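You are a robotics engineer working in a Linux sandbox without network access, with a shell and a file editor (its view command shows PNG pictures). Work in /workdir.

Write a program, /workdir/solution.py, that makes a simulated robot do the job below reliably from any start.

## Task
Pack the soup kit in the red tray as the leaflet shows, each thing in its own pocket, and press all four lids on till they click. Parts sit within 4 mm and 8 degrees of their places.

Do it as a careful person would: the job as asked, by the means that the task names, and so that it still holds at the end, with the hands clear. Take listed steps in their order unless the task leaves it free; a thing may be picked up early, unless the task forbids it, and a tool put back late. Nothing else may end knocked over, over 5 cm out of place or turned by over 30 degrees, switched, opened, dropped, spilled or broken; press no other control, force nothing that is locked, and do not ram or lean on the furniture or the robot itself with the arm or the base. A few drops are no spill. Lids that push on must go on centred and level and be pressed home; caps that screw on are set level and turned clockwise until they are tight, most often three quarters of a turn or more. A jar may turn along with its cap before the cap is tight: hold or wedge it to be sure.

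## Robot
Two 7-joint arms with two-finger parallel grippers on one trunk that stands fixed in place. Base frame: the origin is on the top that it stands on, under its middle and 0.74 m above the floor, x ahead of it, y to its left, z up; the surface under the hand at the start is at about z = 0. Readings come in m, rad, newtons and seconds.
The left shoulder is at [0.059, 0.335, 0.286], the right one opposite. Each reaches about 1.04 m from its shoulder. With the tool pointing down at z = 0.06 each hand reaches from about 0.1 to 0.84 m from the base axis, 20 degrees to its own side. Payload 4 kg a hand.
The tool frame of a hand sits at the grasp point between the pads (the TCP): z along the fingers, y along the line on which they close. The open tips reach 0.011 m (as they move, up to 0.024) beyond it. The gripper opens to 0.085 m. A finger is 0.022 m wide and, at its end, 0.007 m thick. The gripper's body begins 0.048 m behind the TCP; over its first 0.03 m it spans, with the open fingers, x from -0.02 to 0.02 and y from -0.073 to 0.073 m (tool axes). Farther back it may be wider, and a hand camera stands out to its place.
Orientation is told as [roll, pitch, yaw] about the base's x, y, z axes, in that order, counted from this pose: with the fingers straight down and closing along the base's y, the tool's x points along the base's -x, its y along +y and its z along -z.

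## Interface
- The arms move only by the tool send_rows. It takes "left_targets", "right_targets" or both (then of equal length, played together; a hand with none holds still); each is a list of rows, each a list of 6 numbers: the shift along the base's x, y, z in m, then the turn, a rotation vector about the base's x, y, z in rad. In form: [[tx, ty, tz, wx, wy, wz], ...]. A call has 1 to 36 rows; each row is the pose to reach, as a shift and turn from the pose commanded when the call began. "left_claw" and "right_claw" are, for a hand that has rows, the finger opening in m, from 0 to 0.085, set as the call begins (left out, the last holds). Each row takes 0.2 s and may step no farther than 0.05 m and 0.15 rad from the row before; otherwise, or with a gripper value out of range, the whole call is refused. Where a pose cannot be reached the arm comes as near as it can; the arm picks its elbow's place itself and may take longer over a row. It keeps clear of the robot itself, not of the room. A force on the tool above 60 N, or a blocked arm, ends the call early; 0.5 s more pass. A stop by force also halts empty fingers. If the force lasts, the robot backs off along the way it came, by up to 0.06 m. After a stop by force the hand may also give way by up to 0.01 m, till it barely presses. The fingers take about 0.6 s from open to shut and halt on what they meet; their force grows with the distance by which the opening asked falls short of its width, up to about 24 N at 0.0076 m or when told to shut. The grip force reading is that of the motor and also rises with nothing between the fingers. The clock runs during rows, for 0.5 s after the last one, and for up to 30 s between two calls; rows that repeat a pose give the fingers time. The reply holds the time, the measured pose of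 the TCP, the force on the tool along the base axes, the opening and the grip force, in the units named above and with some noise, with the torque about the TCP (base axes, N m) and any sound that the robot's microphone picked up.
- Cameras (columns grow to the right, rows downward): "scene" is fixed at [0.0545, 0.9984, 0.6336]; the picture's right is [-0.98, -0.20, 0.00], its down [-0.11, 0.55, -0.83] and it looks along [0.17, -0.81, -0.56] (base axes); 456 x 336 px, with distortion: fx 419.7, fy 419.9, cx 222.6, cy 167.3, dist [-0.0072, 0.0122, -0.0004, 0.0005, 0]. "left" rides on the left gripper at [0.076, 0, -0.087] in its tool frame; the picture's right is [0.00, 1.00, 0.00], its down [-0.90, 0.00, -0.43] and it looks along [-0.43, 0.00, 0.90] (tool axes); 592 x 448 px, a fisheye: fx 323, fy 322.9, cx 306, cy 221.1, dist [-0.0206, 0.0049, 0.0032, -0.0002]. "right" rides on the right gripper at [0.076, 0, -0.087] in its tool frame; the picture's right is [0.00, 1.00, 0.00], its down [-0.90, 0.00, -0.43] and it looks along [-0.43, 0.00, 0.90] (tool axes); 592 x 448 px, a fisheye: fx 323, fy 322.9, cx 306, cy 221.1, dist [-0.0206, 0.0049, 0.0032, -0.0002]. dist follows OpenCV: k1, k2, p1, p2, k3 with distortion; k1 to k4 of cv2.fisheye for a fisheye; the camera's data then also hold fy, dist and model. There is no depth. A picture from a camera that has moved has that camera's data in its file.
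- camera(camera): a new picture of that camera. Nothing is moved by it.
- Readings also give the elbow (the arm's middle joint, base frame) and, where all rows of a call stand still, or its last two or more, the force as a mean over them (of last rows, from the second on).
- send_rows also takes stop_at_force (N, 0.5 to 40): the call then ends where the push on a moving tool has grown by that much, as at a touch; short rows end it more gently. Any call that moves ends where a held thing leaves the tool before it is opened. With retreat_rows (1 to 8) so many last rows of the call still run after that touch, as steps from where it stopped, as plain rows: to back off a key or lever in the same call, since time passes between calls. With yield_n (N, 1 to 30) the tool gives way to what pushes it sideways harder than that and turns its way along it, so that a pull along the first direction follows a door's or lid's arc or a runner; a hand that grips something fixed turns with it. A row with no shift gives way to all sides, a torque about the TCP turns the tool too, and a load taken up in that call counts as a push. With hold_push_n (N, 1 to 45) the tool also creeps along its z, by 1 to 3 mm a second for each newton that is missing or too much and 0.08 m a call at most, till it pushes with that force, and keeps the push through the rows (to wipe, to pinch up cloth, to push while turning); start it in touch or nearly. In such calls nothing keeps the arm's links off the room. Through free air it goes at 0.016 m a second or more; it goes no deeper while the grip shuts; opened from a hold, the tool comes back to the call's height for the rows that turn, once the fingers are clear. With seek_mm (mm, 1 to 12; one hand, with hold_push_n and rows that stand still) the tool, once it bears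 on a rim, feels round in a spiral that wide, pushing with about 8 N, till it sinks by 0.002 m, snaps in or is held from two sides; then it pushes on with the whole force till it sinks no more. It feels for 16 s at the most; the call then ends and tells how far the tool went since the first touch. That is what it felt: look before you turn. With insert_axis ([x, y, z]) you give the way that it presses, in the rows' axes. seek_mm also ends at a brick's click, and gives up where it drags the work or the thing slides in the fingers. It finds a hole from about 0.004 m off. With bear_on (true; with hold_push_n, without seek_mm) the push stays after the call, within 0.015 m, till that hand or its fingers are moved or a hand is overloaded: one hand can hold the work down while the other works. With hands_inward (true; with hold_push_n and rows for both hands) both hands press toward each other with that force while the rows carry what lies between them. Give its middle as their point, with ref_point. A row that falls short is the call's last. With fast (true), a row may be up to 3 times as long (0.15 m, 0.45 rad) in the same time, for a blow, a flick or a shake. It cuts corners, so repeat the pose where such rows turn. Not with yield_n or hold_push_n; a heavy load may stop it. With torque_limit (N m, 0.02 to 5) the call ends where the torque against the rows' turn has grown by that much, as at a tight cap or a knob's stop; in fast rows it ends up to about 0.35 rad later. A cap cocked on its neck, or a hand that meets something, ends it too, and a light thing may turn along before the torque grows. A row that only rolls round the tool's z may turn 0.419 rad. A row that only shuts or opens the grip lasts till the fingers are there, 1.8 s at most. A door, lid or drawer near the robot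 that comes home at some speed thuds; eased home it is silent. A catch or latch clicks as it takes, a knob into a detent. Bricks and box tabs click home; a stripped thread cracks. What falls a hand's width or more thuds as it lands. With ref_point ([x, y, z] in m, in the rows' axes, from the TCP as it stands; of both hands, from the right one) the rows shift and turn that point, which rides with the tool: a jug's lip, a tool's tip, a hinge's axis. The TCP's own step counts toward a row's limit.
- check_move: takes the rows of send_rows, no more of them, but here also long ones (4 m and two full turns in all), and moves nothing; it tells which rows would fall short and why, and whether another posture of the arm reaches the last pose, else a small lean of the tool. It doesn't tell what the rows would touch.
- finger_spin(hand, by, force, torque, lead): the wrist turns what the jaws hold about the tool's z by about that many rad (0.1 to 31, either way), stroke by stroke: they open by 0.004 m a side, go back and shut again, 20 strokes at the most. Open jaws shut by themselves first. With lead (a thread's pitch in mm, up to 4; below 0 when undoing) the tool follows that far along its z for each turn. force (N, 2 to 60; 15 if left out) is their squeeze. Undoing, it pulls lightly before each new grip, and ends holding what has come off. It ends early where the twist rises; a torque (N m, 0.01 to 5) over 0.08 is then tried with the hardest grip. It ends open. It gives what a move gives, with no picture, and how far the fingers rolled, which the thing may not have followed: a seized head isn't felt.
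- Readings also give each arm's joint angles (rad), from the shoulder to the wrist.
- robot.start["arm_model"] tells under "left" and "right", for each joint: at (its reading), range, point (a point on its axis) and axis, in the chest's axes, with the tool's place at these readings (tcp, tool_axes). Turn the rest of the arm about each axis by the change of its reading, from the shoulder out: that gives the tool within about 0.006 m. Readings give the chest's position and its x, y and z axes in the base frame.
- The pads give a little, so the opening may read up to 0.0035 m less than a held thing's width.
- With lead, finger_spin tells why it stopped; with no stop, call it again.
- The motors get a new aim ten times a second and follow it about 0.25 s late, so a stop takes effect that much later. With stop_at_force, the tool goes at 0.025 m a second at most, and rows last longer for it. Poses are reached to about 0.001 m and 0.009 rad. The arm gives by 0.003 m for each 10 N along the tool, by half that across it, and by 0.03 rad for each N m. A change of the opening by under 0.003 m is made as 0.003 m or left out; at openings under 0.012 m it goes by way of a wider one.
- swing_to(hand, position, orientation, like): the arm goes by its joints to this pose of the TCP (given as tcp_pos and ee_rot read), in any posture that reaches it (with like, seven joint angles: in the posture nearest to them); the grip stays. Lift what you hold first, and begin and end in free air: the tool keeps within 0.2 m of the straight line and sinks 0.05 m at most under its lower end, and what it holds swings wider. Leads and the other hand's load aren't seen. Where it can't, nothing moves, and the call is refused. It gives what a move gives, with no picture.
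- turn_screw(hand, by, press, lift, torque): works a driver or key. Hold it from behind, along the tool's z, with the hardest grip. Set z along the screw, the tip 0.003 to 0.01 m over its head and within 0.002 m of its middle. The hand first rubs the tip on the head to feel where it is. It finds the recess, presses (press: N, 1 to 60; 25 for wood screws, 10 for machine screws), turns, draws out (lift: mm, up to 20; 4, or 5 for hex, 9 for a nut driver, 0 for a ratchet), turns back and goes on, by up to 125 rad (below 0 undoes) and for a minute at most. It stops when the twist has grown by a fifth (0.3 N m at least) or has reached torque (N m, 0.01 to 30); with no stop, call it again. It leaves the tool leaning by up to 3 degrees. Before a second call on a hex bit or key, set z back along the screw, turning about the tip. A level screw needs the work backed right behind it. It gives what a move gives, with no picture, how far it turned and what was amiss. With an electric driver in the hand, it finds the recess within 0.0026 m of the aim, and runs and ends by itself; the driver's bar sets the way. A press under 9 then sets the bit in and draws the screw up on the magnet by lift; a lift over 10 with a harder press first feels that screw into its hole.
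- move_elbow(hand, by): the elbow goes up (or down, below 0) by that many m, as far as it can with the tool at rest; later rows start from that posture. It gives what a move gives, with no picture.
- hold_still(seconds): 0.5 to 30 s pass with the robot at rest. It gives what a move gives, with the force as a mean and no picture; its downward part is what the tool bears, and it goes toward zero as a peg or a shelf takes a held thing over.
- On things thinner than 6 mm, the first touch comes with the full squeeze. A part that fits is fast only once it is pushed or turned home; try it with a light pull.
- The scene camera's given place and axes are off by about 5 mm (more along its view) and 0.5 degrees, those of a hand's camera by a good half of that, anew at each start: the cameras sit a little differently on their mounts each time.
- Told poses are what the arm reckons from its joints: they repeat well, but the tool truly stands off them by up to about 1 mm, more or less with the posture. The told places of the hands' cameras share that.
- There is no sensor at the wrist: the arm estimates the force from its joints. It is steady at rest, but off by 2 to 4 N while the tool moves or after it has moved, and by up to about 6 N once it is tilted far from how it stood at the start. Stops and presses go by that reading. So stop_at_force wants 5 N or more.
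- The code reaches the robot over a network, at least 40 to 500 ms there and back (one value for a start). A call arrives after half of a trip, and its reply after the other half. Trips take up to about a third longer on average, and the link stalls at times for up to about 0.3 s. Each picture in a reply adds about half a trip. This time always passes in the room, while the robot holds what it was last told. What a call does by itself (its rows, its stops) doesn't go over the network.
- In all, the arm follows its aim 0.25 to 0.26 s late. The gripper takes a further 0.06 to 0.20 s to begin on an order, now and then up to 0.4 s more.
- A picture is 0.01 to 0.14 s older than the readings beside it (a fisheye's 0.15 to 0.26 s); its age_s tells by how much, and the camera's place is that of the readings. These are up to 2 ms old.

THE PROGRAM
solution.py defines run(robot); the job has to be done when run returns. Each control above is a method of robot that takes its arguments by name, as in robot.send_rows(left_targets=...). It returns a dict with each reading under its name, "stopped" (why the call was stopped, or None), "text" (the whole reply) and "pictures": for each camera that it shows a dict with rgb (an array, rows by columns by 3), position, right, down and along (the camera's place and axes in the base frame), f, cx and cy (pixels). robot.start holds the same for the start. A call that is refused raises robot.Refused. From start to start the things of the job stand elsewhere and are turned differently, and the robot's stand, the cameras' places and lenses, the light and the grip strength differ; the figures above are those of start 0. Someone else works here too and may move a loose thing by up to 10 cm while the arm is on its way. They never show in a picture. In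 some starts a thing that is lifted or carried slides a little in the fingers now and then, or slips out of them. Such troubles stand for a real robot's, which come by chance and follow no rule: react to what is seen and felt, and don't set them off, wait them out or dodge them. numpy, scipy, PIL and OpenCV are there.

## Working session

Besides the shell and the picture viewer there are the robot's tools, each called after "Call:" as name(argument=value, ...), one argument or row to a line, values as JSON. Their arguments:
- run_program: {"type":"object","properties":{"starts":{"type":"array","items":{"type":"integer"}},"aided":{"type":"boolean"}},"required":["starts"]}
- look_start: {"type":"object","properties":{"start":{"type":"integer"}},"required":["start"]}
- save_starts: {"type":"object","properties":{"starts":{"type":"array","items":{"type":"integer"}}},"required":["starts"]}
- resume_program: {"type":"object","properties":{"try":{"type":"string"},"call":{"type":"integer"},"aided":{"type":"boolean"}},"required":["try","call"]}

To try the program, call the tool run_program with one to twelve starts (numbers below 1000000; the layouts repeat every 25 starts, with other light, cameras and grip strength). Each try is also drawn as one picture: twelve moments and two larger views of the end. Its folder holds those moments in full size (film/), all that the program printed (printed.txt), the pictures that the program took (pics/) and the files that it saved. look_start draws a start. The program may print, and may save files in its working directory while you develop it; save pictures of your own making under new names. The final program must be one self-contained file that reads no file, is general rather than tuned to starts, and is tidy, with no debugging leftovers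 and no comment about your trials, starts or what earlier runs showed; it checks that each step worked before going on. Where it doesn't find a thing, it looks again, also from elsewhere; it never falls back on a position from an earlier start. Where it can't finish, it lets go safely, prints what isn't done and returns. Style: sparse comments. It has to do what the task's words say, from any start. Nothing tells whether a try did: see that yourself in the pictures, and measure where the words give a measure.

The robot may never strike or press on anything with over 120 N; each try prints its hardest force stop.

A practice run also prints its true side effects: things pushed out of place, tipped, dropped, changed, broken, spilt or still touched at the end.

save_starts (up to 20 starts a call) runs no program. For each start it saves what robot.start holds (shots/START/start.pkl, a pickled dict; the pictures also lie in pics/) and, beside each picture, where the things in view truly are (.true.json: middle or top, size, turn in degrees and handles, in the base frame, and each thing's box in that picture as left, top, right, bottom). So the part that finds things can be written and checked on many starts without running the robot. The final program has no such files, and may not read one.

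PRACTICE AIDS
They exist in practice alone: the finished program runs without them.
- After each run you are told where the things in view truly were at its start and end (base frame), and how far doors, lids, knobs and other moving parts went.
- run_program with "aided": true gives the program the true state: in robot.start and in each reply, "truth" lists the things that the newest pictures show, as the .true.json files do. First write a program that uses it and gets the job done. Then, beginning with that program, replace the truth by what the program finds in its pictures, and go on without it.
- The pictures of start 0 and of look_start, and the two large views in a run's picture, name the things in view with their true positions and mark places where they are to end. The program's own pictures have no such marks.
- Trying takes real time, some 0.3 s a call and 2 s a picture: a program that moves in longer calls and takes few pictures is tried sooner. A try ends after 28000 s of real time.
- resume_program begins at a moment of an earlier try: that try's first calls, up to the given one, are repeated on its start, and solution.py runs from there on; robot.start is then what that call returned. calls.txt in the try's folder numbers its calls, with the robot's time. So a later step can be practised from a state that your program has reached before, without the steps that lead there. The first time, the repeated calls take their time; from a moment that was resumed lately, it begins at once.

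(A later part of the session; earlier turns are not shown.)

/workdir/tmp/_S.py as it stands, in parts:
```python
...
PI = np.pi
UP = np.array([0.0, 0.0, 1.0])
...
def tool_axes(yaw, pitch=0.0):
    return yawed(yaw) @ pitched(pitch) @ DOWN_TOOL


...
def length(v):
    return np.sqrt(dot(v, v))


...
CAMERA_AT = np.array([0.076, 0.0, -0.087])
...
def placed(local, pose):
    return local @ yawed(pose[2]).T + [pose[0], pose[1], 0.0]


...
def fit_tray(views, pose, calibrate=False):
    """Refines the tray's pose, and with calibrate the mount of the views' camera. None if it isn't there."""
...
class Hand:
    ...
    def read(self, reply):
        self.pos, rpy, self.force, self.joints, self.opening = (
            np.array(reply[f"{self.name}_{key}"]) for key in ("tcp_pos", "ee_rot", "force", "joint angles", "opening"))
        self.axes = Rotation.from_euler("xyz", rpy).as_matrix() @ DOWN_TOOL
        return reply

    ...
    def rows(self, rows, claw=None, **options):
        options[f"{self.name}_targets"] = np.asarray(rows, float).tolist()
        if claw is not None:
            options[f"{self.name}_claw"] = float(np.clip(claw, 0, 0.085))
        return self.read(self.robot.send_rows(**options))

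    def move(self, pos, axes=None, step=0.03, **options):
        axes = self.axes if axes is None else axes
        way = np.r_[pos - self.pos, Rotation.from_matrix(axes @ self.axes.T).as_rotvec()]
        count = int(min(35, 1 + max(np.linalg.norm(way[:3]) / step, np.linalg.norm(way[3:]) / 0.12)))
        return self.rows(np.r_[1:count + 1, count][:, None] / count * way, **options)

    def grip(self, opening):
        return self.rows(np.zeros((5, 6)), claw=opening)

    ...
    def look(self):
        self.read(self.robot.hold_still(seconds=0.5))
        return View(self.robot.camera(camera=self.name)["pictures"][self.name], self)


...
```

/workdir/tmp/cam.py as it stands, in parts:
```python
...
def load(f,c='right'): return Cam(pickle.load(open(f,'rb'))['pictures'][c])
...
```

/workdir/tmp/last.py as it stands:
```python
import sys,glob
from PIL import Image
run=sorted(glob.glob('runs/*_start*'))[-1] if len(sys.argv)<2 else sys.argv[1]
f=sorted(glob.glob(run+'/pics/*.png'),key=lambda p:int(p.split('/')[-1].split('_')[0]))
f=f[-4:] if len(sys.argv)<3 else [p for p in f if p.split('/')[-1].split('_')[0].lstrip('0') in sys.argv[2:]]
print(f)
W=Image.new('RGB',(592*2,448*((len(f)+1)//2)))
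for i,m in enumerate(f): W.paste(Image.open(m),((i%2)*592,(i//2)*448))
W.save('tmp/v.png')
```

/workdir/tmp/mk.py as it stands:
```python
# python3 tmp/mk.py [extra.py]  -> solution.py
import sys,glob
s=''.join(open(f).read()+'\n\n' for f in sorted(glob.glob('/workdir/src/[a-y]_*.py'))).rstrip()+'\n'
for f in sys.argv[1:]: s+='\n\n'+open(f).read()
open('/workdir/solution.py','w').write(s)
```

View /workdir/tmp/v.png

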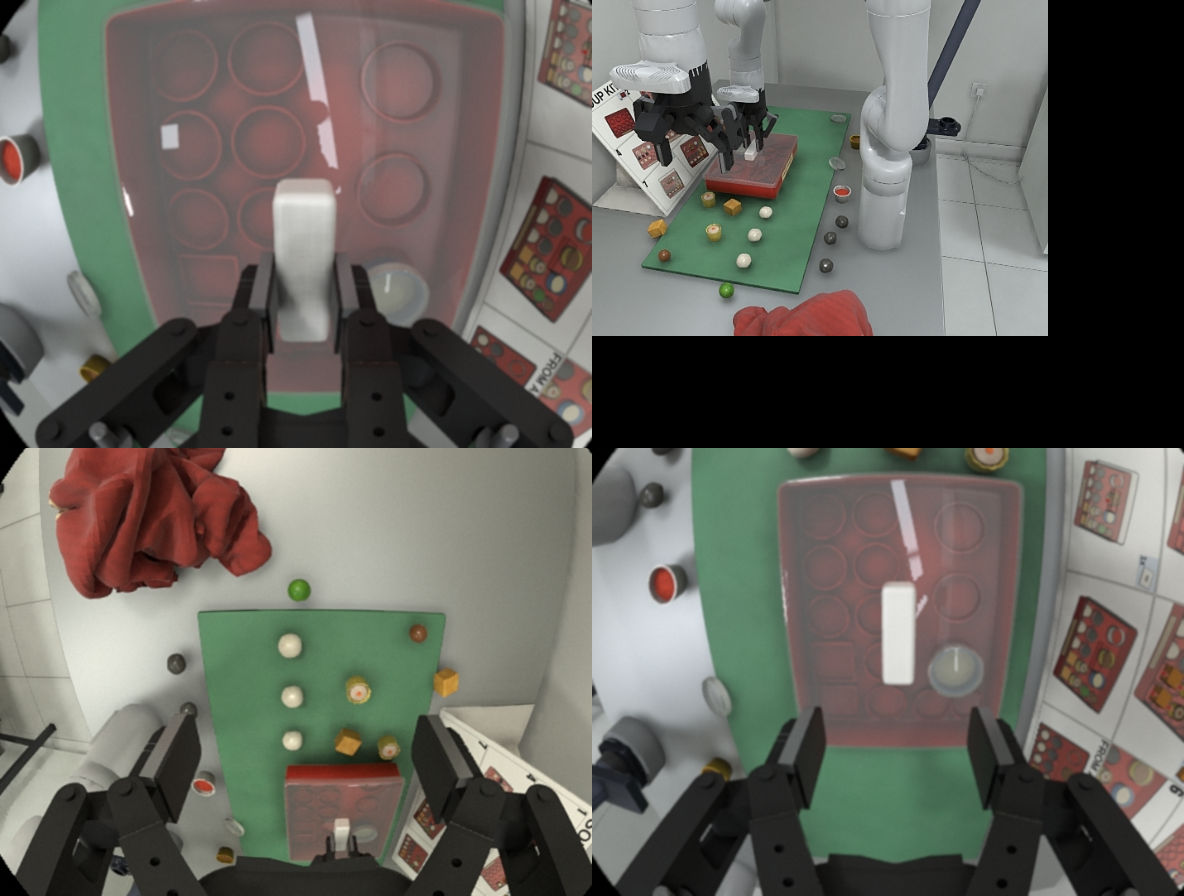

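```bash
cd /workdir && sed -n 115,135p runs/020_start0/calls.txt; cat > tmp/e5.py <<'EOF'
def run(robot):
    R,L=Hand(robot,'right'),Hand(robot,'left')
    z0=.0497
    print(R.pos,R.pos[2]-z0)
    def show(r): print(round((R.pos[2]-z0)*1000,1),R.force,[l for l in r['text'].split('\n') if not l.startswith(('left','right','chest','t:'))])
    p=R.pos.copy()
    for z in (38,36.5,35,34,33,32,31,30,29,28):
        show(R.move(np.r_[p[:2],z0+z/1000],step=0.002))
        if R.force[2]>22: break
    show(R.read(robot.hold_still(seconds=0.5)))
    show(R.grip(0.04))
EOF
python3 tmp/mk.py tmp/e5.py
```

```text
115 158.6 s send_rows
116 160.6 s send_rows
117 163.4 s send_rows
118 165.1 s send_rows
119 166.1 s send_rows
120 167.1 s send_rows
121 168.1 s send_rows
122 169.0 s send_rows
123 170.0 s send_rows
124 171.8 s send_rows
125 173.6 s send_rows
126 176.1 s send_rows
127 177.5 s send_rows
128 178.5 s send_rows
129 179.4 s send_rows
130 181.6 s send_rows
131 182.7 s hold_still
132 182.8 s camera
133 184.7 s send_rows
134 186.2 s send_rows
135 187.3 s hold_still
```

Call:
resume_program(
  try="runs/020_start0",
  call=129,
)

```text
start 0: the program ran to its end; ended at 189 s after 7 calls; force stops 0; side effects: none; picture: runs/023_start0/film.png
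truly, at the start (base frame, m): black soup ball middle [0.153, 0.45, 0.013], turned -70.0 degrees; black soup ball middle [0.159, 0.373, 0.013], turned 104.0 degrees; black soup ball middle [0.143, 0.319, 0.013], turned 178.0 degrees; white fish ball middle [0.311, 0.335, 0.023], turned -89.0 degrees; white fish ball middle [0.312, 0.408, 0.023], turned -78.0 degrees; white fish ball middle [0.31, 0.479, 0.023], turned -83.0 degrees; fried tofu piece middle [0.391, 0.331, 0.022], turned -115.0 degrees; fried tofu piece middle [0.524, 0.426, 0.018], turned 16.0 degrees; dumpling middle [0.452, 0.321, 0.024], turned 116.0 degrees; dumpling middle [0.397, 0.42, 0.024], turned 89.0 degrees; small lime middle [0.322, 0.546, 0.013], turned -177.0 degrees; braised quail egg middle [0.47, 0.497, 0.022], turned 121.0 degrees; white seasoning pot middle [0.157, 0.226, 0.013], turned 31.0 degrees; yellow seasoning pot middle [0.152, -0.018, 0.013], turned -40.0 degrees; blue seasoning pot middle [0.253, 0.19, 0.023], turned -120.0 degrees; pot lid middle [0.282, -0.042, 0.015], turned -69.0 degrees
truly, at the end (base frame, m): black soup ball middle [0.153, 0.45, 0.013], turned -70.0 degrees; black soup ball middle [0.159, 0.373, 0.013], turned 104.0 degrees; black soup ball middle [0.143, 0.319, 0.013], turned 178.0 degrees; white fish ball middle [0.311, 0.335, 0.023], turned -89.0 degrees; white fish ball middle [0.312, 0.408, 0.023], turned -78.0 degrees; white fish ball middle [0.31, 0.479, 0.023], turned -83.0 degrees; fried tofu piece middle [0.391, 0.331, 0.022], turned -115.0 degrees; fried tofu piece middle [0.524, 0.426, 0.018], turned 15.0 degrees; dumpling middle [0.452, 0.321, 0.024], turned 116.0 degrees; dumpling middle [0.397, 0.42, 0.024], turned 89.0 degrees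; small lime middle [0.322, 0.546, 0.013], turned -177.0 degrees; braised quail egg middle [0.47, 0.497, 0.022], turned 121.0 degrees; white seasoning pot middle [0.157, 0.226, 0.013], turned 31.0 degrees; yellow seasoning pot middle [0.152, -0.018, 0.013], turned -40.0 degrees; blue seasoning pot middle [0.43, 0.131, 0.026], turned -121.0 degrees; pot lid middle [0.43, 0.131, 0.039], turned -64.0 degrees
[0.3807 0.1718 0.0944] 0.0447
38.4 [ 0.4 -0.4  3.1] []
38.3 [0.2 0.4 5.2] []
38.2 [-0.8 -1.3 11.2] []
38.0 [-1.9 -1.7 16.8] []
37.0 [-2.1 -2.3 23.3] ['heard: snap']
37.0 [-1.9 -1.8 23.1] []
37.2 [1.2 1.  0.8] []
```

```bash
cd /workdir && cat > tmp/e5.py <<'EOF'
def run(robot):
    R,L=Hand(robot,'right'),Hand(robot,'left')
    z0=.0497;M=R.axes
    def show(r): print(round((R.pos[2]-z0)*1000,1),R.force,[l for l in r['text'].split('\n') if not l.startswith(('left','right','chest','t:','stop'))])
    def touch(xy,z,name,up=0.13):
        R.move(R.pos*[1,1,0]+UP*up,M);R.move(np.r_[xy,up],M);R.move(np.r_[xy,z+.024+.008],M)
        r=R.rows(np.arange(1,22)[:,None]*[0,0,-.001,0,0,0],stop_at_force=5);print(name,round(R.pos[2]*1000-24,1),R.force,r.get('heard'))
    p=R.pos.copy()
    R.move(R.pos+UP*0.1);R.look();R.grip(0)
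    touch(p[:2],.08,'handle')
    for d in [(1,1),(1,-1),(-1,-1),(-1,1)]: touch(p[:2]+np.array(d)*[.07,.095],.06,d)
    R.move(R.pos*[1,1,0]+UP*0.13);R.grip(0.04);R.move(np.r_[p[:2],.13]);R.move(p);R.grip(0);show(R.move(p+UP*0.02));R.look();robot.camera(camera='scene')
EOF
python3 tmp/mk.py tmp/e5.py
```

```text
(no output)
```

Call:
resume_program(
  try="runs/023_start0",
  call=136,
)

```text
start 0: the program ran to its end; ended at 246 s after 33 calls; force stops 0; side effects: kt cover is still touched; picture: runs/024_start0/film.png
truly, at the start (base frame, m): black soup ball middle [0.153, 0.45, 0.013], turned -70.0 degrees; black soup ball middle [0.159, 0.373, 0.013], turned 104.0 degrees; black soup ball middle [0.143, 0.319, 0.013], turned 178.0 degrees; white fish ball middle [0.311, 0.335, 0.023], turned -89.0 degrees; white fish ball middle [0.312, 0.408, 0.023], turned -78.0 degrees; white fish ball middle [0.31, 0.479, 0.023], turned -83.0 degrees; fried tofu piece middle [0.391, 0.331, 0.022], turned -115.0 degrees; fried tofu piece middle [0.524, 0.426, 0.018], turned 16.0 degrees; dumpling middle [0.452, 0.321, 0.024], turned 116.0 degrees; dumpling middle [0.397, 0.42, 0.024], turned 89.0 degrees; small lime middle [0.322, 0.546, 0.013], turned -177.0 degrees; braised quail egg middle [0.47, 0.497, 0.022], turned 121.0 degrees; white seasoning pot middle [0.157, 0.226, 0.013], turned 31.0 degrees; yellow seasoning pot middle [0.152, -0.018, 0.013], turned -40.0 degrees; blue seasoning pot middle [0.253, 0.19, 0.023], turned -120.0 degrees; pot lid middle [0.282, -0.042, 0.015], turned -69.0 degrees
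truly, at the end (base frame, m): black soup ball middle [0.153, 0.45, 0.013], turned -70.0 degrees; black soup ball middle [0.159, 0.373, 0.013], turned 104.0 degrees; black soup ball middle [0.143, 0.319, 0.013], turned 178.0 degrees; white fish ball middle [0.311, 0.335, 0.023], turned -89.0 degrees; white fish ball middle [0.312, 0.408, 0.023], turned -78.0 degrees; white fish ball middle [0.31, 0.479, 0.023], turned -83.0 degrees; fried tofu piece middle [0.391, 0.331, 0.022], turned -115.0 degrees; fried tofu piece middle [0.524, 0.426, 0.018], turned 15.0 degrees; dumpling middle [0.452, 0.321, 0.024], turned 116.0 degrees; dumpling middle [0.397, 0.42, 0.024], turned 89.0 degrees; small lime middle [0.322, 0.546, 0.013], turned -177.0 degrees; braised quail egg middle [0.47, 0.497, 0.022], turned 121.0 degrees; white seasoning pot middle [0.157, 0.226, 0.013], turned 31.0 degrees; yellow seasoning pot middle [0.152, -0.018, 0.013], turned -40.0 degrees; blue seasoning pot middle [0.43, 0.131, 0.046], turned -121.0 degrees; pot lid middle [0.43, 0.131, 0.058], turned -65.0 degrees
handle 76.0 [-1.8  0.9  2.5] None
(1, 1) 54.1 [-1.6  1.8  0.7] None
(1, -1) 53.8 [-1.3  1.5  1.6] None
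(-1, -1) 53.8 [0.  1.8 2.9] None
(-1, 1) 53.9 [ 0.1 -0.1  0.8] None
57.2 [-1.7  0.8 -3.1] []
```

```bash
cd /workdir && python3 tmp/last.py
```

```text
['runs/024_start0/pics/172_right.png', 'runs/024_start0/pics/205_right.png', 'runs/024_start0/pics/206_scene.png']
```

View /workdir/tmp/v.png

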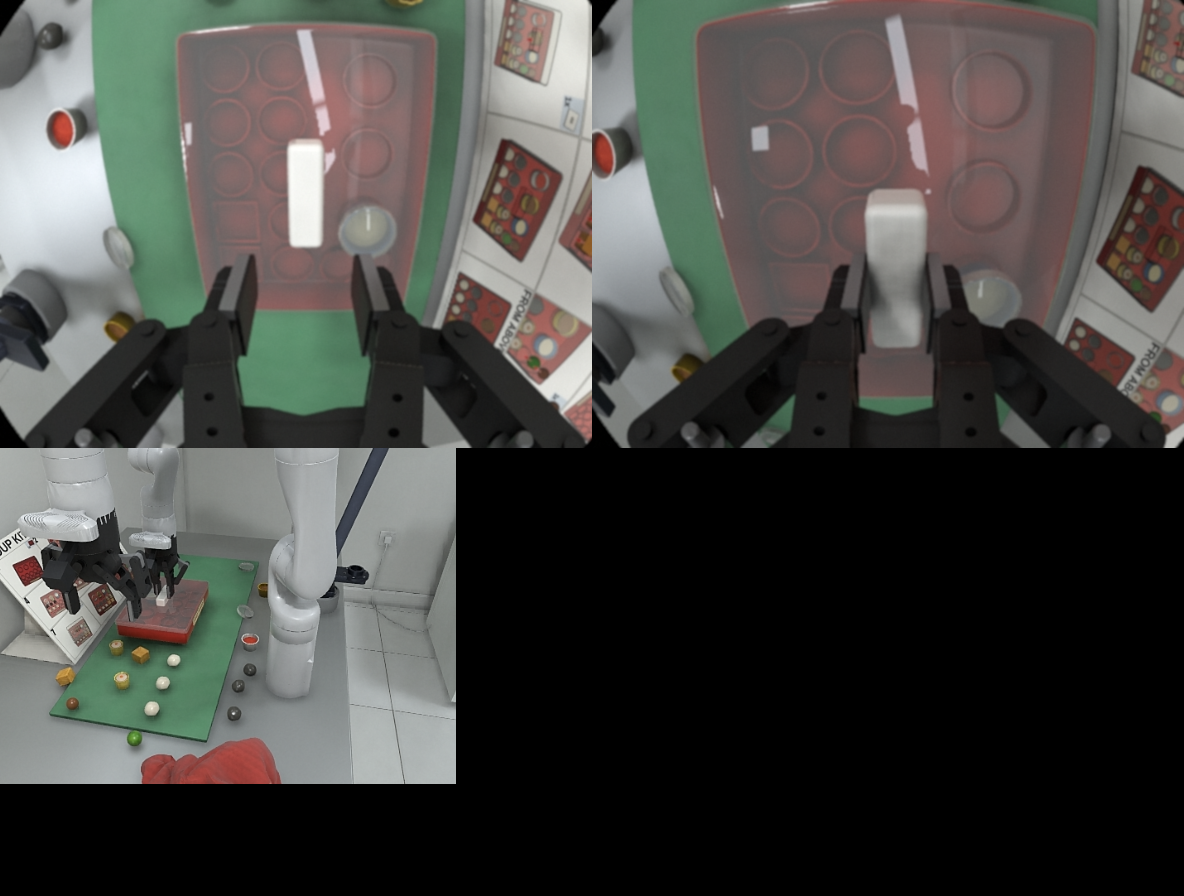

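```bash
cd /workdir && cat > tmp/e5.py <<'EOF'
def run(robot):
    R,L=Hand(robot,'right'),Hand(robot,'left')
    z0=.0497
    def show(r): print(round((R.pos[2]-z0)*1000,1),R.force,[l[:90] for l in r['text'].split('\n') if not l.startswith(('left','right','chest','t:'))])
    p=R.pos.copy()
    show(R.rows(np.arange(1,12)[:,None]*[0,0,-.002,0,0,0],stop_at_force=6))
    show(R.read(robot.hold_still(seconds=0.5)))
    for d in (2,3,4,5,6):
        show(R.move(np.r_[p[:2],R.pos[2]-d/1000],step=0.002))
        if R.force[2]>22: break
    show(R.grip(0.04));M=R.axes
    R.move(R.pos+UP*0.05);R.grip(0);R.move(np.r_[p[:2],.108])
    r=R.rows(np.arange(1,22)[:,None]*[0,0,-.001,0,0,0],stop_at_force=5);print(round(R.pos[2]*1000-24,1),R.force,r.get('heard'))
EOF
python3 tmp/mk.py tmp/e5.py
```

```text
(no output)
```

Call:
resume_program(
  try="runs/020_start0",
  call=129,
)

```text
start 0: the program ran to its end; ended at 198 s after 12 calls; force stops 0; side effects: kt cover is still touched; picture: runs/025_start0/film.png
truly, at the start (base frame, m): black soup ball middle [0.153, 0.45, 0.013], turned -70.0 degrees; black soup ball middle [0.159, 0.373, 0.013], turned 104.0 degrees; black soup ball middle [0.143, 0.319, 0.013], turned 178.0 degrees; white fish ball middle [0.311, 0.335, 0.023], turned -89.0 degrees; white fish ball middle [0.312, 0.408, 0.023], turned -78.0 degrees; white fish ball middle [0.31, 0.479, 0.023], turned -83.0 degrees; fried tofu piece middle [0.391, 0.331, 0.022], turned -115.0 degrees; fried tofu piece middle [0.524, 0.426, 0.018], turned 16.0 degrees; dumpling middle [0.452, 0.321, 0.024], turned 116.0 degrees; dumpling middle [0.397, 0.42, 0.024], turned 89.0 degrees; small lime middle [0.322, 0.546, 0.013], turned -177.0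 degrees; braised quail egg middle [0.47, 0.497, 0.022], turned 121.0 degrees; white seasoning pot middle [0.157, 0.226, 0.013], turned 31.0 degrees; yellow seasoning pot middle [0.152, -0.018, 0.013], turned -40.0 degrees; blue seasoning pot middle [0.253, 0.19, 0.023], turned -120.0 degrees; pot lid middle [0.282, -0.042, 0.015], turned -69.0 degrees
truly, at the end (base frame, m): black soup ball middle [0.153, 0.45, 0.013], turned -70.0 degrees; black soup ball middle [0.159, 0.373, 0.013], turned 104.0 degrees; black soup ball middle [0.143, 0.319, 0.013], turned 178.0 degrees; white fish ball middle [0.311, 0.335, 0.023], turned -89.0 degrees; white fish ball middle [0.312, 0.408, 0.023], turned -78.0 degrees; white fish ball middle [0.31, 0.479, 0.023], turned -83.0 degrees; fried tofu piece middle [0.391, 0.331, 0.022], turned -115.0 degrees; fried tofu piece middle [0.524, 0.426, 0.018], turned 15.0 degrees; dumpling middle [0.452, 0.321, 0.024], turned 116.0 degrees; dumpling middle [0.397, 0.42, 0.024], turned 89.0 degrees; small lime middle [0.322, 0.546, 0.013], turned -177.0 degrees; braised quail egg middle [0.47, 0.497, 0.022], turned 121.0 degrees; white seasoning pot middle [0.157, 0.226, 0.013], turned 31.0 degrees; yellow seasoning pot middle [0.152, -0.018, 0.013], turned -40.0 degrees; blue seasoning pot middle [0.43, 0.131, 0.026], turned -121.0 degrees; pot lid middle [0.43, 0.131, 0.039], turned -64.0 degrees
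38.4 [-0.4 -1.   0.8] ['stopped in row 7 (right hand): the force on the tool changed by as much as was asked; the ']
38.4 [-0.3 -0.9  0.6] []
38.3 [-0.8  0.   2.8] []
38.2 [-1.4 -0.8  7.1] []
38.1 [-1.1 -0.5 12.5] []
36.9 [-1.3 -2.3 17.5] ['heard: snap']
36.5 [-3.3 -4.2 25.8] []
36.8 [-0.8  0.  -0.7] []
76.0 [-1.4  1.3  2.9] None
```

```bash
cd /workdir
cat > tmp/e5.py <<'EOF'
def run(robot):
    R,L=Hand(robot,'right'),Hand(robot,'left')
    R.mount=np.array([.00118,.00087,-.00213,-.00079,.00038,.0017,-.07])
    M=tool_axes(-PI/2)
    def top(xy,z=0.2):
        R.move(np.r_[xy,z]-M@CAMERA_AT,M);return R.look()
    def reach(p,M,tol=0.0003):
        for i in range(5):
            R.move(p,M,step=0.01)
            if length((R.pos-p)[:2])<tol: break
    R.move(R.pos+UP*0.1);R.grip(0.03);print(R.opening)
    tray=np.array([.381,.172,0])
    for t in (16,14.5,13,11.5,10,8.5,7.5,6.5):
        tray=fit_tray([top(tray[:2]+[0,.05],.22)],tray)
        p=placed(np.array([-.083+R.opening/2+t/1000,0.0,.08]),tray)
        R.move(p+UP*0.02);reach(p,M)
        r=R.rows(np.arange(1,18)[:,None]*[0,0,-.002,0,0,0],stop_at_force=5)
        print(t,(tray*1000).round(1),'dx',((R.pos-p)*1000).round(1)[0],'rim above tip',round(50.6-(R.pos[2]*1000-24),1),R.force,bool(r['stopped']))
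        R.move(R.pos+UP*0.06)
EOF
python3 tmp/mk.py tmp/e5.py
```

```text
(no output)
```

Call:
resume_program(
  try="runs/010_start0",
  call=86,
)

```text
start 0: the program ran to its end; ended at 222 s after 84 calls; force stops 0; side effects: none; picture: runs/026_start0/film.png
truly, at the start (base frame, m): black soup ball middle [0.153, 0.45, 0.013], turned -70.0 degrees; black soup ball middle [0.159, 0.373, 0.013], turned 104.0 degrees; black soup ball middle [0.143, 0.319, 0.013], turned 178.0 degrees; white fish ball middle [0.311, 0.335, 0.023], turned -89.0 degrees; white fish ball middle [0.312, 0.408, 0.023], turned -78.0 degrees; white fish ball middle [0.31, 0.479, 0.023], turned -83.0 degrees; fried tofu piece middle [0.391, 0.331, 0.022], turned -115.0 degrees; fried tofu piece middle [0.524, 0.426, 0.018], turned 16.0 degrees; dumpling middle [0.452, 0.321, 0.024], turned 116.0 degrees; dumpling middle [0.397, 0.42, 0.024], turned 89.0 degrees; small lime middle [0.322, 0.546, 0.013], turned -177.0 degrees; braised quail egg middle [0.47, 0.497, 0.022], turned 121.0 degrees; white seasoning pot middle [0.157, 0.226, 0.013], turned 31.0 degrees; yellow seasoning pot middle [0.152, -0.018, 0.013], turned -40.0 degrees; blue seasoning pot middle [0.253, 0.19, 0.023], turned -120.0 degrees; pot lid middle [0.282, -0.042, 0.015], turned -69.0 degrees
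truly, at the end (base frame, m): black soup ball middle [0.153, 0.45, 0.013], turned -70.0 degrees; black soup ball middle [0.159, 0.373, 0.013], turned 104.0 degrees; black soup ball middle [0.143, 0.319, 0.013], turned 178.0 degrees; white fish ball middle [0.311, 0.335, 0.023], turned -89.0 degrees; white fish ball middle [0.312, 0.408, 0.023], turned -78.0 degrees; white fish ball middle [0.31, 0.479, 0.023], turned -83.0 degrees; fried tofu piece middle [0.391, 0.331, 0.022], turned -115.0 degrees; fried tofu piece middle [0.524, 0.426, 0.018], turned 15.0 degrees; dumpling middle [0.452, 0.321, 0.024], turned 116.0 degrees; dumpling middle [0.397, 0.42, 0.024], turned 89.0 degrees; small lime middle [0.322, 0.546, 0.013], turned -177.0 degrees; braised quail egg middle [0.47, 0.497, 0.022], turned 121.0 degrees; white seasoning pot middle [0.157, 0.226, 0.013], turned 31.0 degrees; yellow seasoning pot middle [0.152, -0.018, 0.013], turned -40.0 degrees; blue seasoning pot middle [0.428, 0.131, 0.026], turned -120.0 degrees; pot lid middle [0.428, 0.131, 0.039], turned -64.0 degrees
0.0304
16 [380.9 172.2   0. ] dx 0.4 rim above tip 28.3 [-0.4  0.9  1.2] False
14.5 [3.811e+02 1.724e+02 2.000e-01] dx 0.1 rim above tip 26.4 [-1.4  0.1 -2.4] True
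13 [381.1 172.1   0. ] dx 0.3 rim above tip 29.6 [0.7 2.  0.4] False
11.5 [379.8 172.5   2. ] dx 0.2 rim above tip 6.6 [-0.8  0.   3.6] True
10 [379.6 172.4   2.1] dx -0.3 rim above tip 5.3 [-0.2 -0.7  2.2] True
8.5 [379.8 172.1   2.2] dx 0.2 rim above tip 6.2 [-1.1  1.1  3.2] True
7.5 [379.7 171.8   2.7] dx -0.1 rim above tip 5.4 [-0.1  1.3  1.8] True
6.5 [379.3 172.    2.8] dx 0.4 rim above tip 6.3 [0.4 0.5 2.1] True
```

```bash
cd /workdir && cat tmp/det.py tmp/tab.py; time python3 tmp/det.py 27 33 44 47
```

```text
from dev import *
import time
ims=[]
for s in map(int,sys.argv[1:]):
    V,H,t0,T=anysurvey(s);t1=time.time()
    W=S.World(V,T[0]);t2=time.time()
    F=W.detect(V,S.AREA,[p[0] for p in S.POCKETS]);t3=time.time()
    bad=[]
    for t in truth(s%25):
        c=[f for f in F if f.kind is KN[t['name']]];f=min(c,key=lambda f:np.linalg.norm(f.pos-t['centre'])) if c else None
        if not f or np.linalg.norm(f.pos-t['centre'])>.0025 or (f.kind.form!='ball' and abs(np.degrees(f.tilt)-t['tilt'])>5): bad.append((t['name'],t['centre'],t['tilt'],f and ((f.pos-t['centre'])*1000,round(np.degrees(f.tilt)),round(f.score,2))))
    rej=sorted([g for g in W.guesses if all(np.linalg.norm(g.pos-f.pos)>.022 for f in F)],key=S.by_score)[::-1][:2]
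    alt=sorted([(round(g.score-f.score,2),g.kind.name,f.kind.name) for g in W.guesses for f in F if np.linalg.norm(g.pos-f.pos)<.022 and g.kind is not f.kind and g.kind is not S.POT_LID])[::-1][:2]
    print(s,len(F),'t %.0f %.0f'%(t2-t1,t3-t2),'leaf',W.leaflet.pos*1000,round(S.heading(W.leaflet.axes),2),'min',[(f.kind.name,round(float(f.score),2)) for f in sorted(F,key=S.by_score)[:2]],'rej',[(g.kind.name,round(float(g.score),2),g.pos[:2]) for g in rej],'alt',[(float(a),b,c) for a,b,c in alt])
    for b in bad: print('   ',b)
    if len(sys.argv)<6: ims.append(topview(V,F+[W.leaflet]))
if ims: sheet(ims,2,'tmp/m0.png',.85)
import json,sys
def things(s):
    T={}
    for c in ('scene','right','left'):
        for t in json.load(open(f'shots/{s}/pics/000_{c}.true.json'))['things']:
            T[(t['name'],tuple(t['centre']))]=t
    return list(T.values())
if __name__=='__main__':
    import collections
    N=collections.defaultdict(list)
    for s in range(25):
        for t in things(s): N[t['name']].append((s,t))
    for n,l in N.items():
        import numpy as np
        c=np.array([t['centre'] for s,t in l])
        print(n,len(l),c.min(0),c.max(0),set(tuple(t['size']) for s,t in l), set(k for s,t in l for k in t))
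        print('   tilted:',[(s,t['centre'],t['tilt']) for s,t in l if t['tilt']>2])
27 18 t 4 38 leaf [586.  136.  132.9] 0.0 min [('white ball', 0.52), ('pot lid', 0.53)] rej [('black ball', 0.09, array([0.22, 0.57])), ('white ball', 0.08, array([ 0.42, -0.05]))] alt [(-0.18, 'dumpling', 'tofu'), (-0.19, 'dumpling', 'tofu')]
    ('white fish ball', [0.139, 0.367, 0.013], 0, (array([-3.35,  0.76,  0.  ]), 0, np.float64(0.62)))
    ('pot lid', [0.278, -0.056, 0.015], 0, (array([-1.13,  2.24, -0.5 ]), 0, np.float64(0.7)))
33 18 t 4 37 leaf [603.   61.  132.9] 0.0 min [('dumpling', 0.49), ('blue pot', 0.49)] rej [('black ball', 0.02, array([0.22, 0.47])), ('white ball', -0.04, array([0.22, 0.47]))] alt [(-0.09, 'dumpling', 'tofu'), (-0.14, 'black ball', 'blue pot')]
44 18 t 4 34 leaf [608.98  81.5  132.9 ] -0.02 min [('dumpling', 0.3), ('pot lid', 0.32)] rej [('black ball', -0.02, array([0.22, 0.47])), ('white ball', -0.13, array([0.22, 0.47]))] alt [(0.0, 'tofu', 'dumpling'), (-0.08, 'egg', 'dumpling')]
47 18 t 4 32 leaf [588.   59.  132.9] 0.0 min [('pot lid', 0.38), ('dumpling', 0.49)] rej [('black ball', 0.06, array([0.22, 0.47])), ('pot lid', 0.06, array([0.21, 0.47]))] alt [(-0.1, 'dumpling', 'tofu'), (-0.17, 'tofu', 'dumpling')]
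real	3m0.303s
user	3m5.666s
sys	0m2.102s
```

```bash
cd /workdir && cp tmp/m0.png tmp/m1.png; (python3 tmp/det.py 38 49 0 2 5 8 9 10 17 18 21 22 > tmp/det.log 2>&1 &) ; echo started
```

```text
started
```

View /workdir/tmp/m0.png

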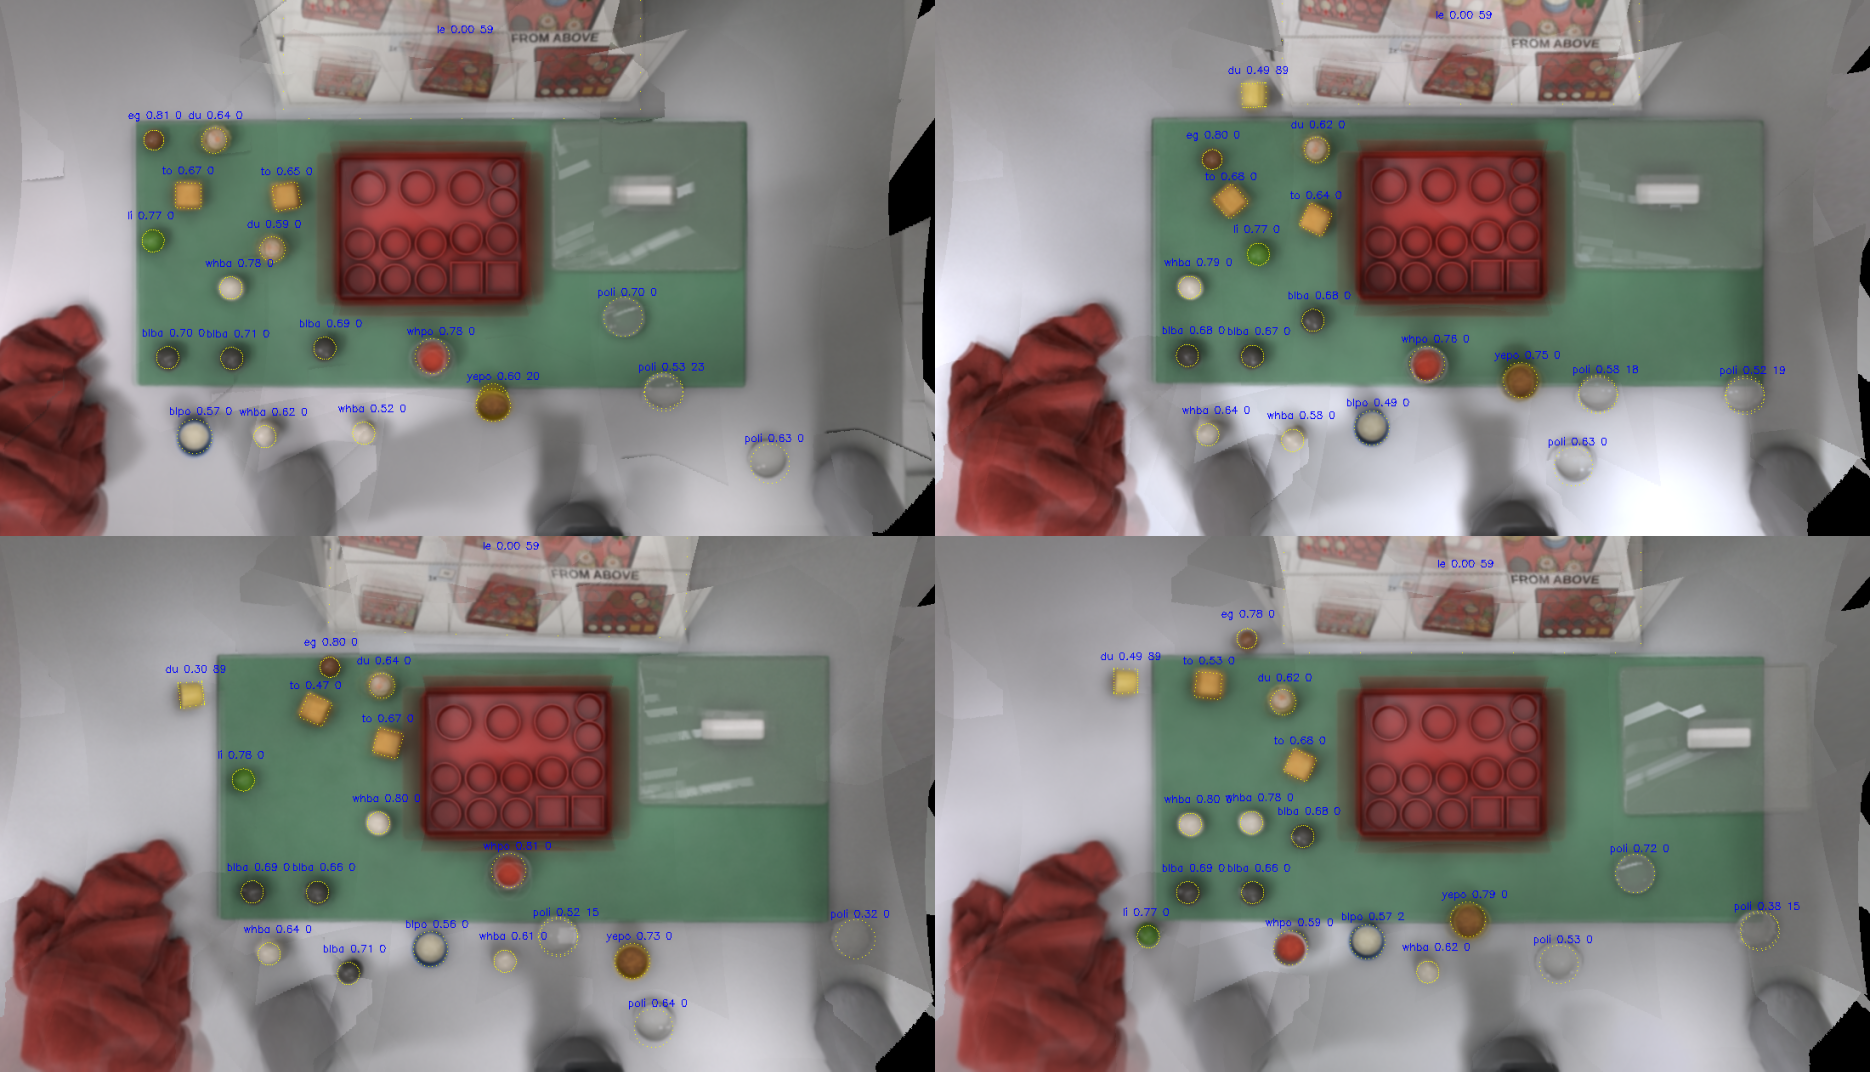

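```bash
cd /workdir && cat tmp/det.log | cut -c1-330; cat tmp/e4.py tmp/mk.py; python3 - <<'EOF'
import pickle
for s in range(0,25,3):
    d=pickle.load(open(f'shots/{s}/start.pkl','rb'));print(s,d['left_tcp_pos'],d['right_tcp_pos'],d['left_ee_rot'],d['right_ee_rot'])
EOF
```

```text
def run(robot):
    R,L=Hand(robot,'right'),Hand(robot,'left')
    h=PI/2
    def at(A,c,yaw,pitch):
        M=tool_axes(yaw,pitch);A.swing(np.array(c)-M@CAMERA_AT,M);return A.look()
    def calib(A,t0):
        for k in range(4):
            yaw=-h*(k+(A is L));M=tool_axes(yaw)
            for back,side,z in ((0.06,0.0,0.19),(0.12,0.08*(-1)**k,0.30)):
                at(A,np.r_[t0[:2],z]+M@[back,side,0],yaw,0)
    V=[at(L,[0.33,0.62,0.38],-h,0.1)]
    for c,k in (((.40,-.20,.32),3),((.24,-.12,.32),3),((.24,.14,.32),3),((.36,.22,.32),1),((.22,.06,.32),1),((.25,-.18,.32),1)):
        V.append(at(R,c,-k*h,0.25))
    t0=find_tray(V)
    calib(R,t0)
    R.swing(np.array([.40,-.40,.30]),tool_axes(-2*h))
    calib(L,t0)
    for c,k in (((.36,.28,.32),3),((.33,.50,.32),3),((.46,.50,.32),1),((.33,.42,.32),1)):
        V.append(at(L,c,-k*h,0.25))
# python3 tmp/mk.py [extra.py]  -> solution.py
import sys,glob
s=''.join(open(f).read()+'\n\n' for f in sorted(glob.glob('/workdir/src/[a-y]_*.py'))).rstrip()+'\n'
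for f in sys.argv[1:]: s+='\n\n'+open(f).read()
open('/workdir/solution.py','w').write(s)
0 [0.3609, 0.5129, 0.3304] [0.4509, 0.0882, 0.2794] [0.0, 0.0, 0.0] [0.0, 0.0, 0.0]
3 [0.4615, 0.4992, 0.3598] [0.3733, 0.0494, 0.3489] [-0.003, -0.001, 0.0] [0.002, 0.0, 0.0]
6 [0.438, 0.6142, 0.257] [0.3736, 0.0422, 0.3314] [0.0, 0.0, 0.0] [0.0, 0.0, 0.0]
9 [0.4058, 0.523, 0.3168] [0.3757, 0.022, 0.3168] [0.0, 0.0, 0.0] [0.0, 0.0, -0.002]
12 [0.4688, 0.6051, 0.2809] [0.3725, 0.0485, 0.3349] [0.0, 0.0, 0.002] [0.002, 0.002, 0.002]
15 [0.4015, 0.487, 0.3465] [0.3715, 0.0611, 0.2726] [0.0, 0.0, 0.002] [0.002, 0.0, 0.0]
18 [0.4407, 0.4464, 0.3125] [0.3749, 0.0337, 0.2744] [0.0, -0.002, 0.002] [0.0, 0.0, 0.0]
21 [0.4344, 0.6023, 0.2678] [0.373, 0.0486, 0.3191] [0.0, 0.0, 0.0] [0.0, 0.0, 0.0]
24 [0.3569, 0.5429, 0.3599] [0.3759, 0.0154, 0.2614] [0.0, 0.0, 0.0] [0.0, 0.0, 0.0]
```

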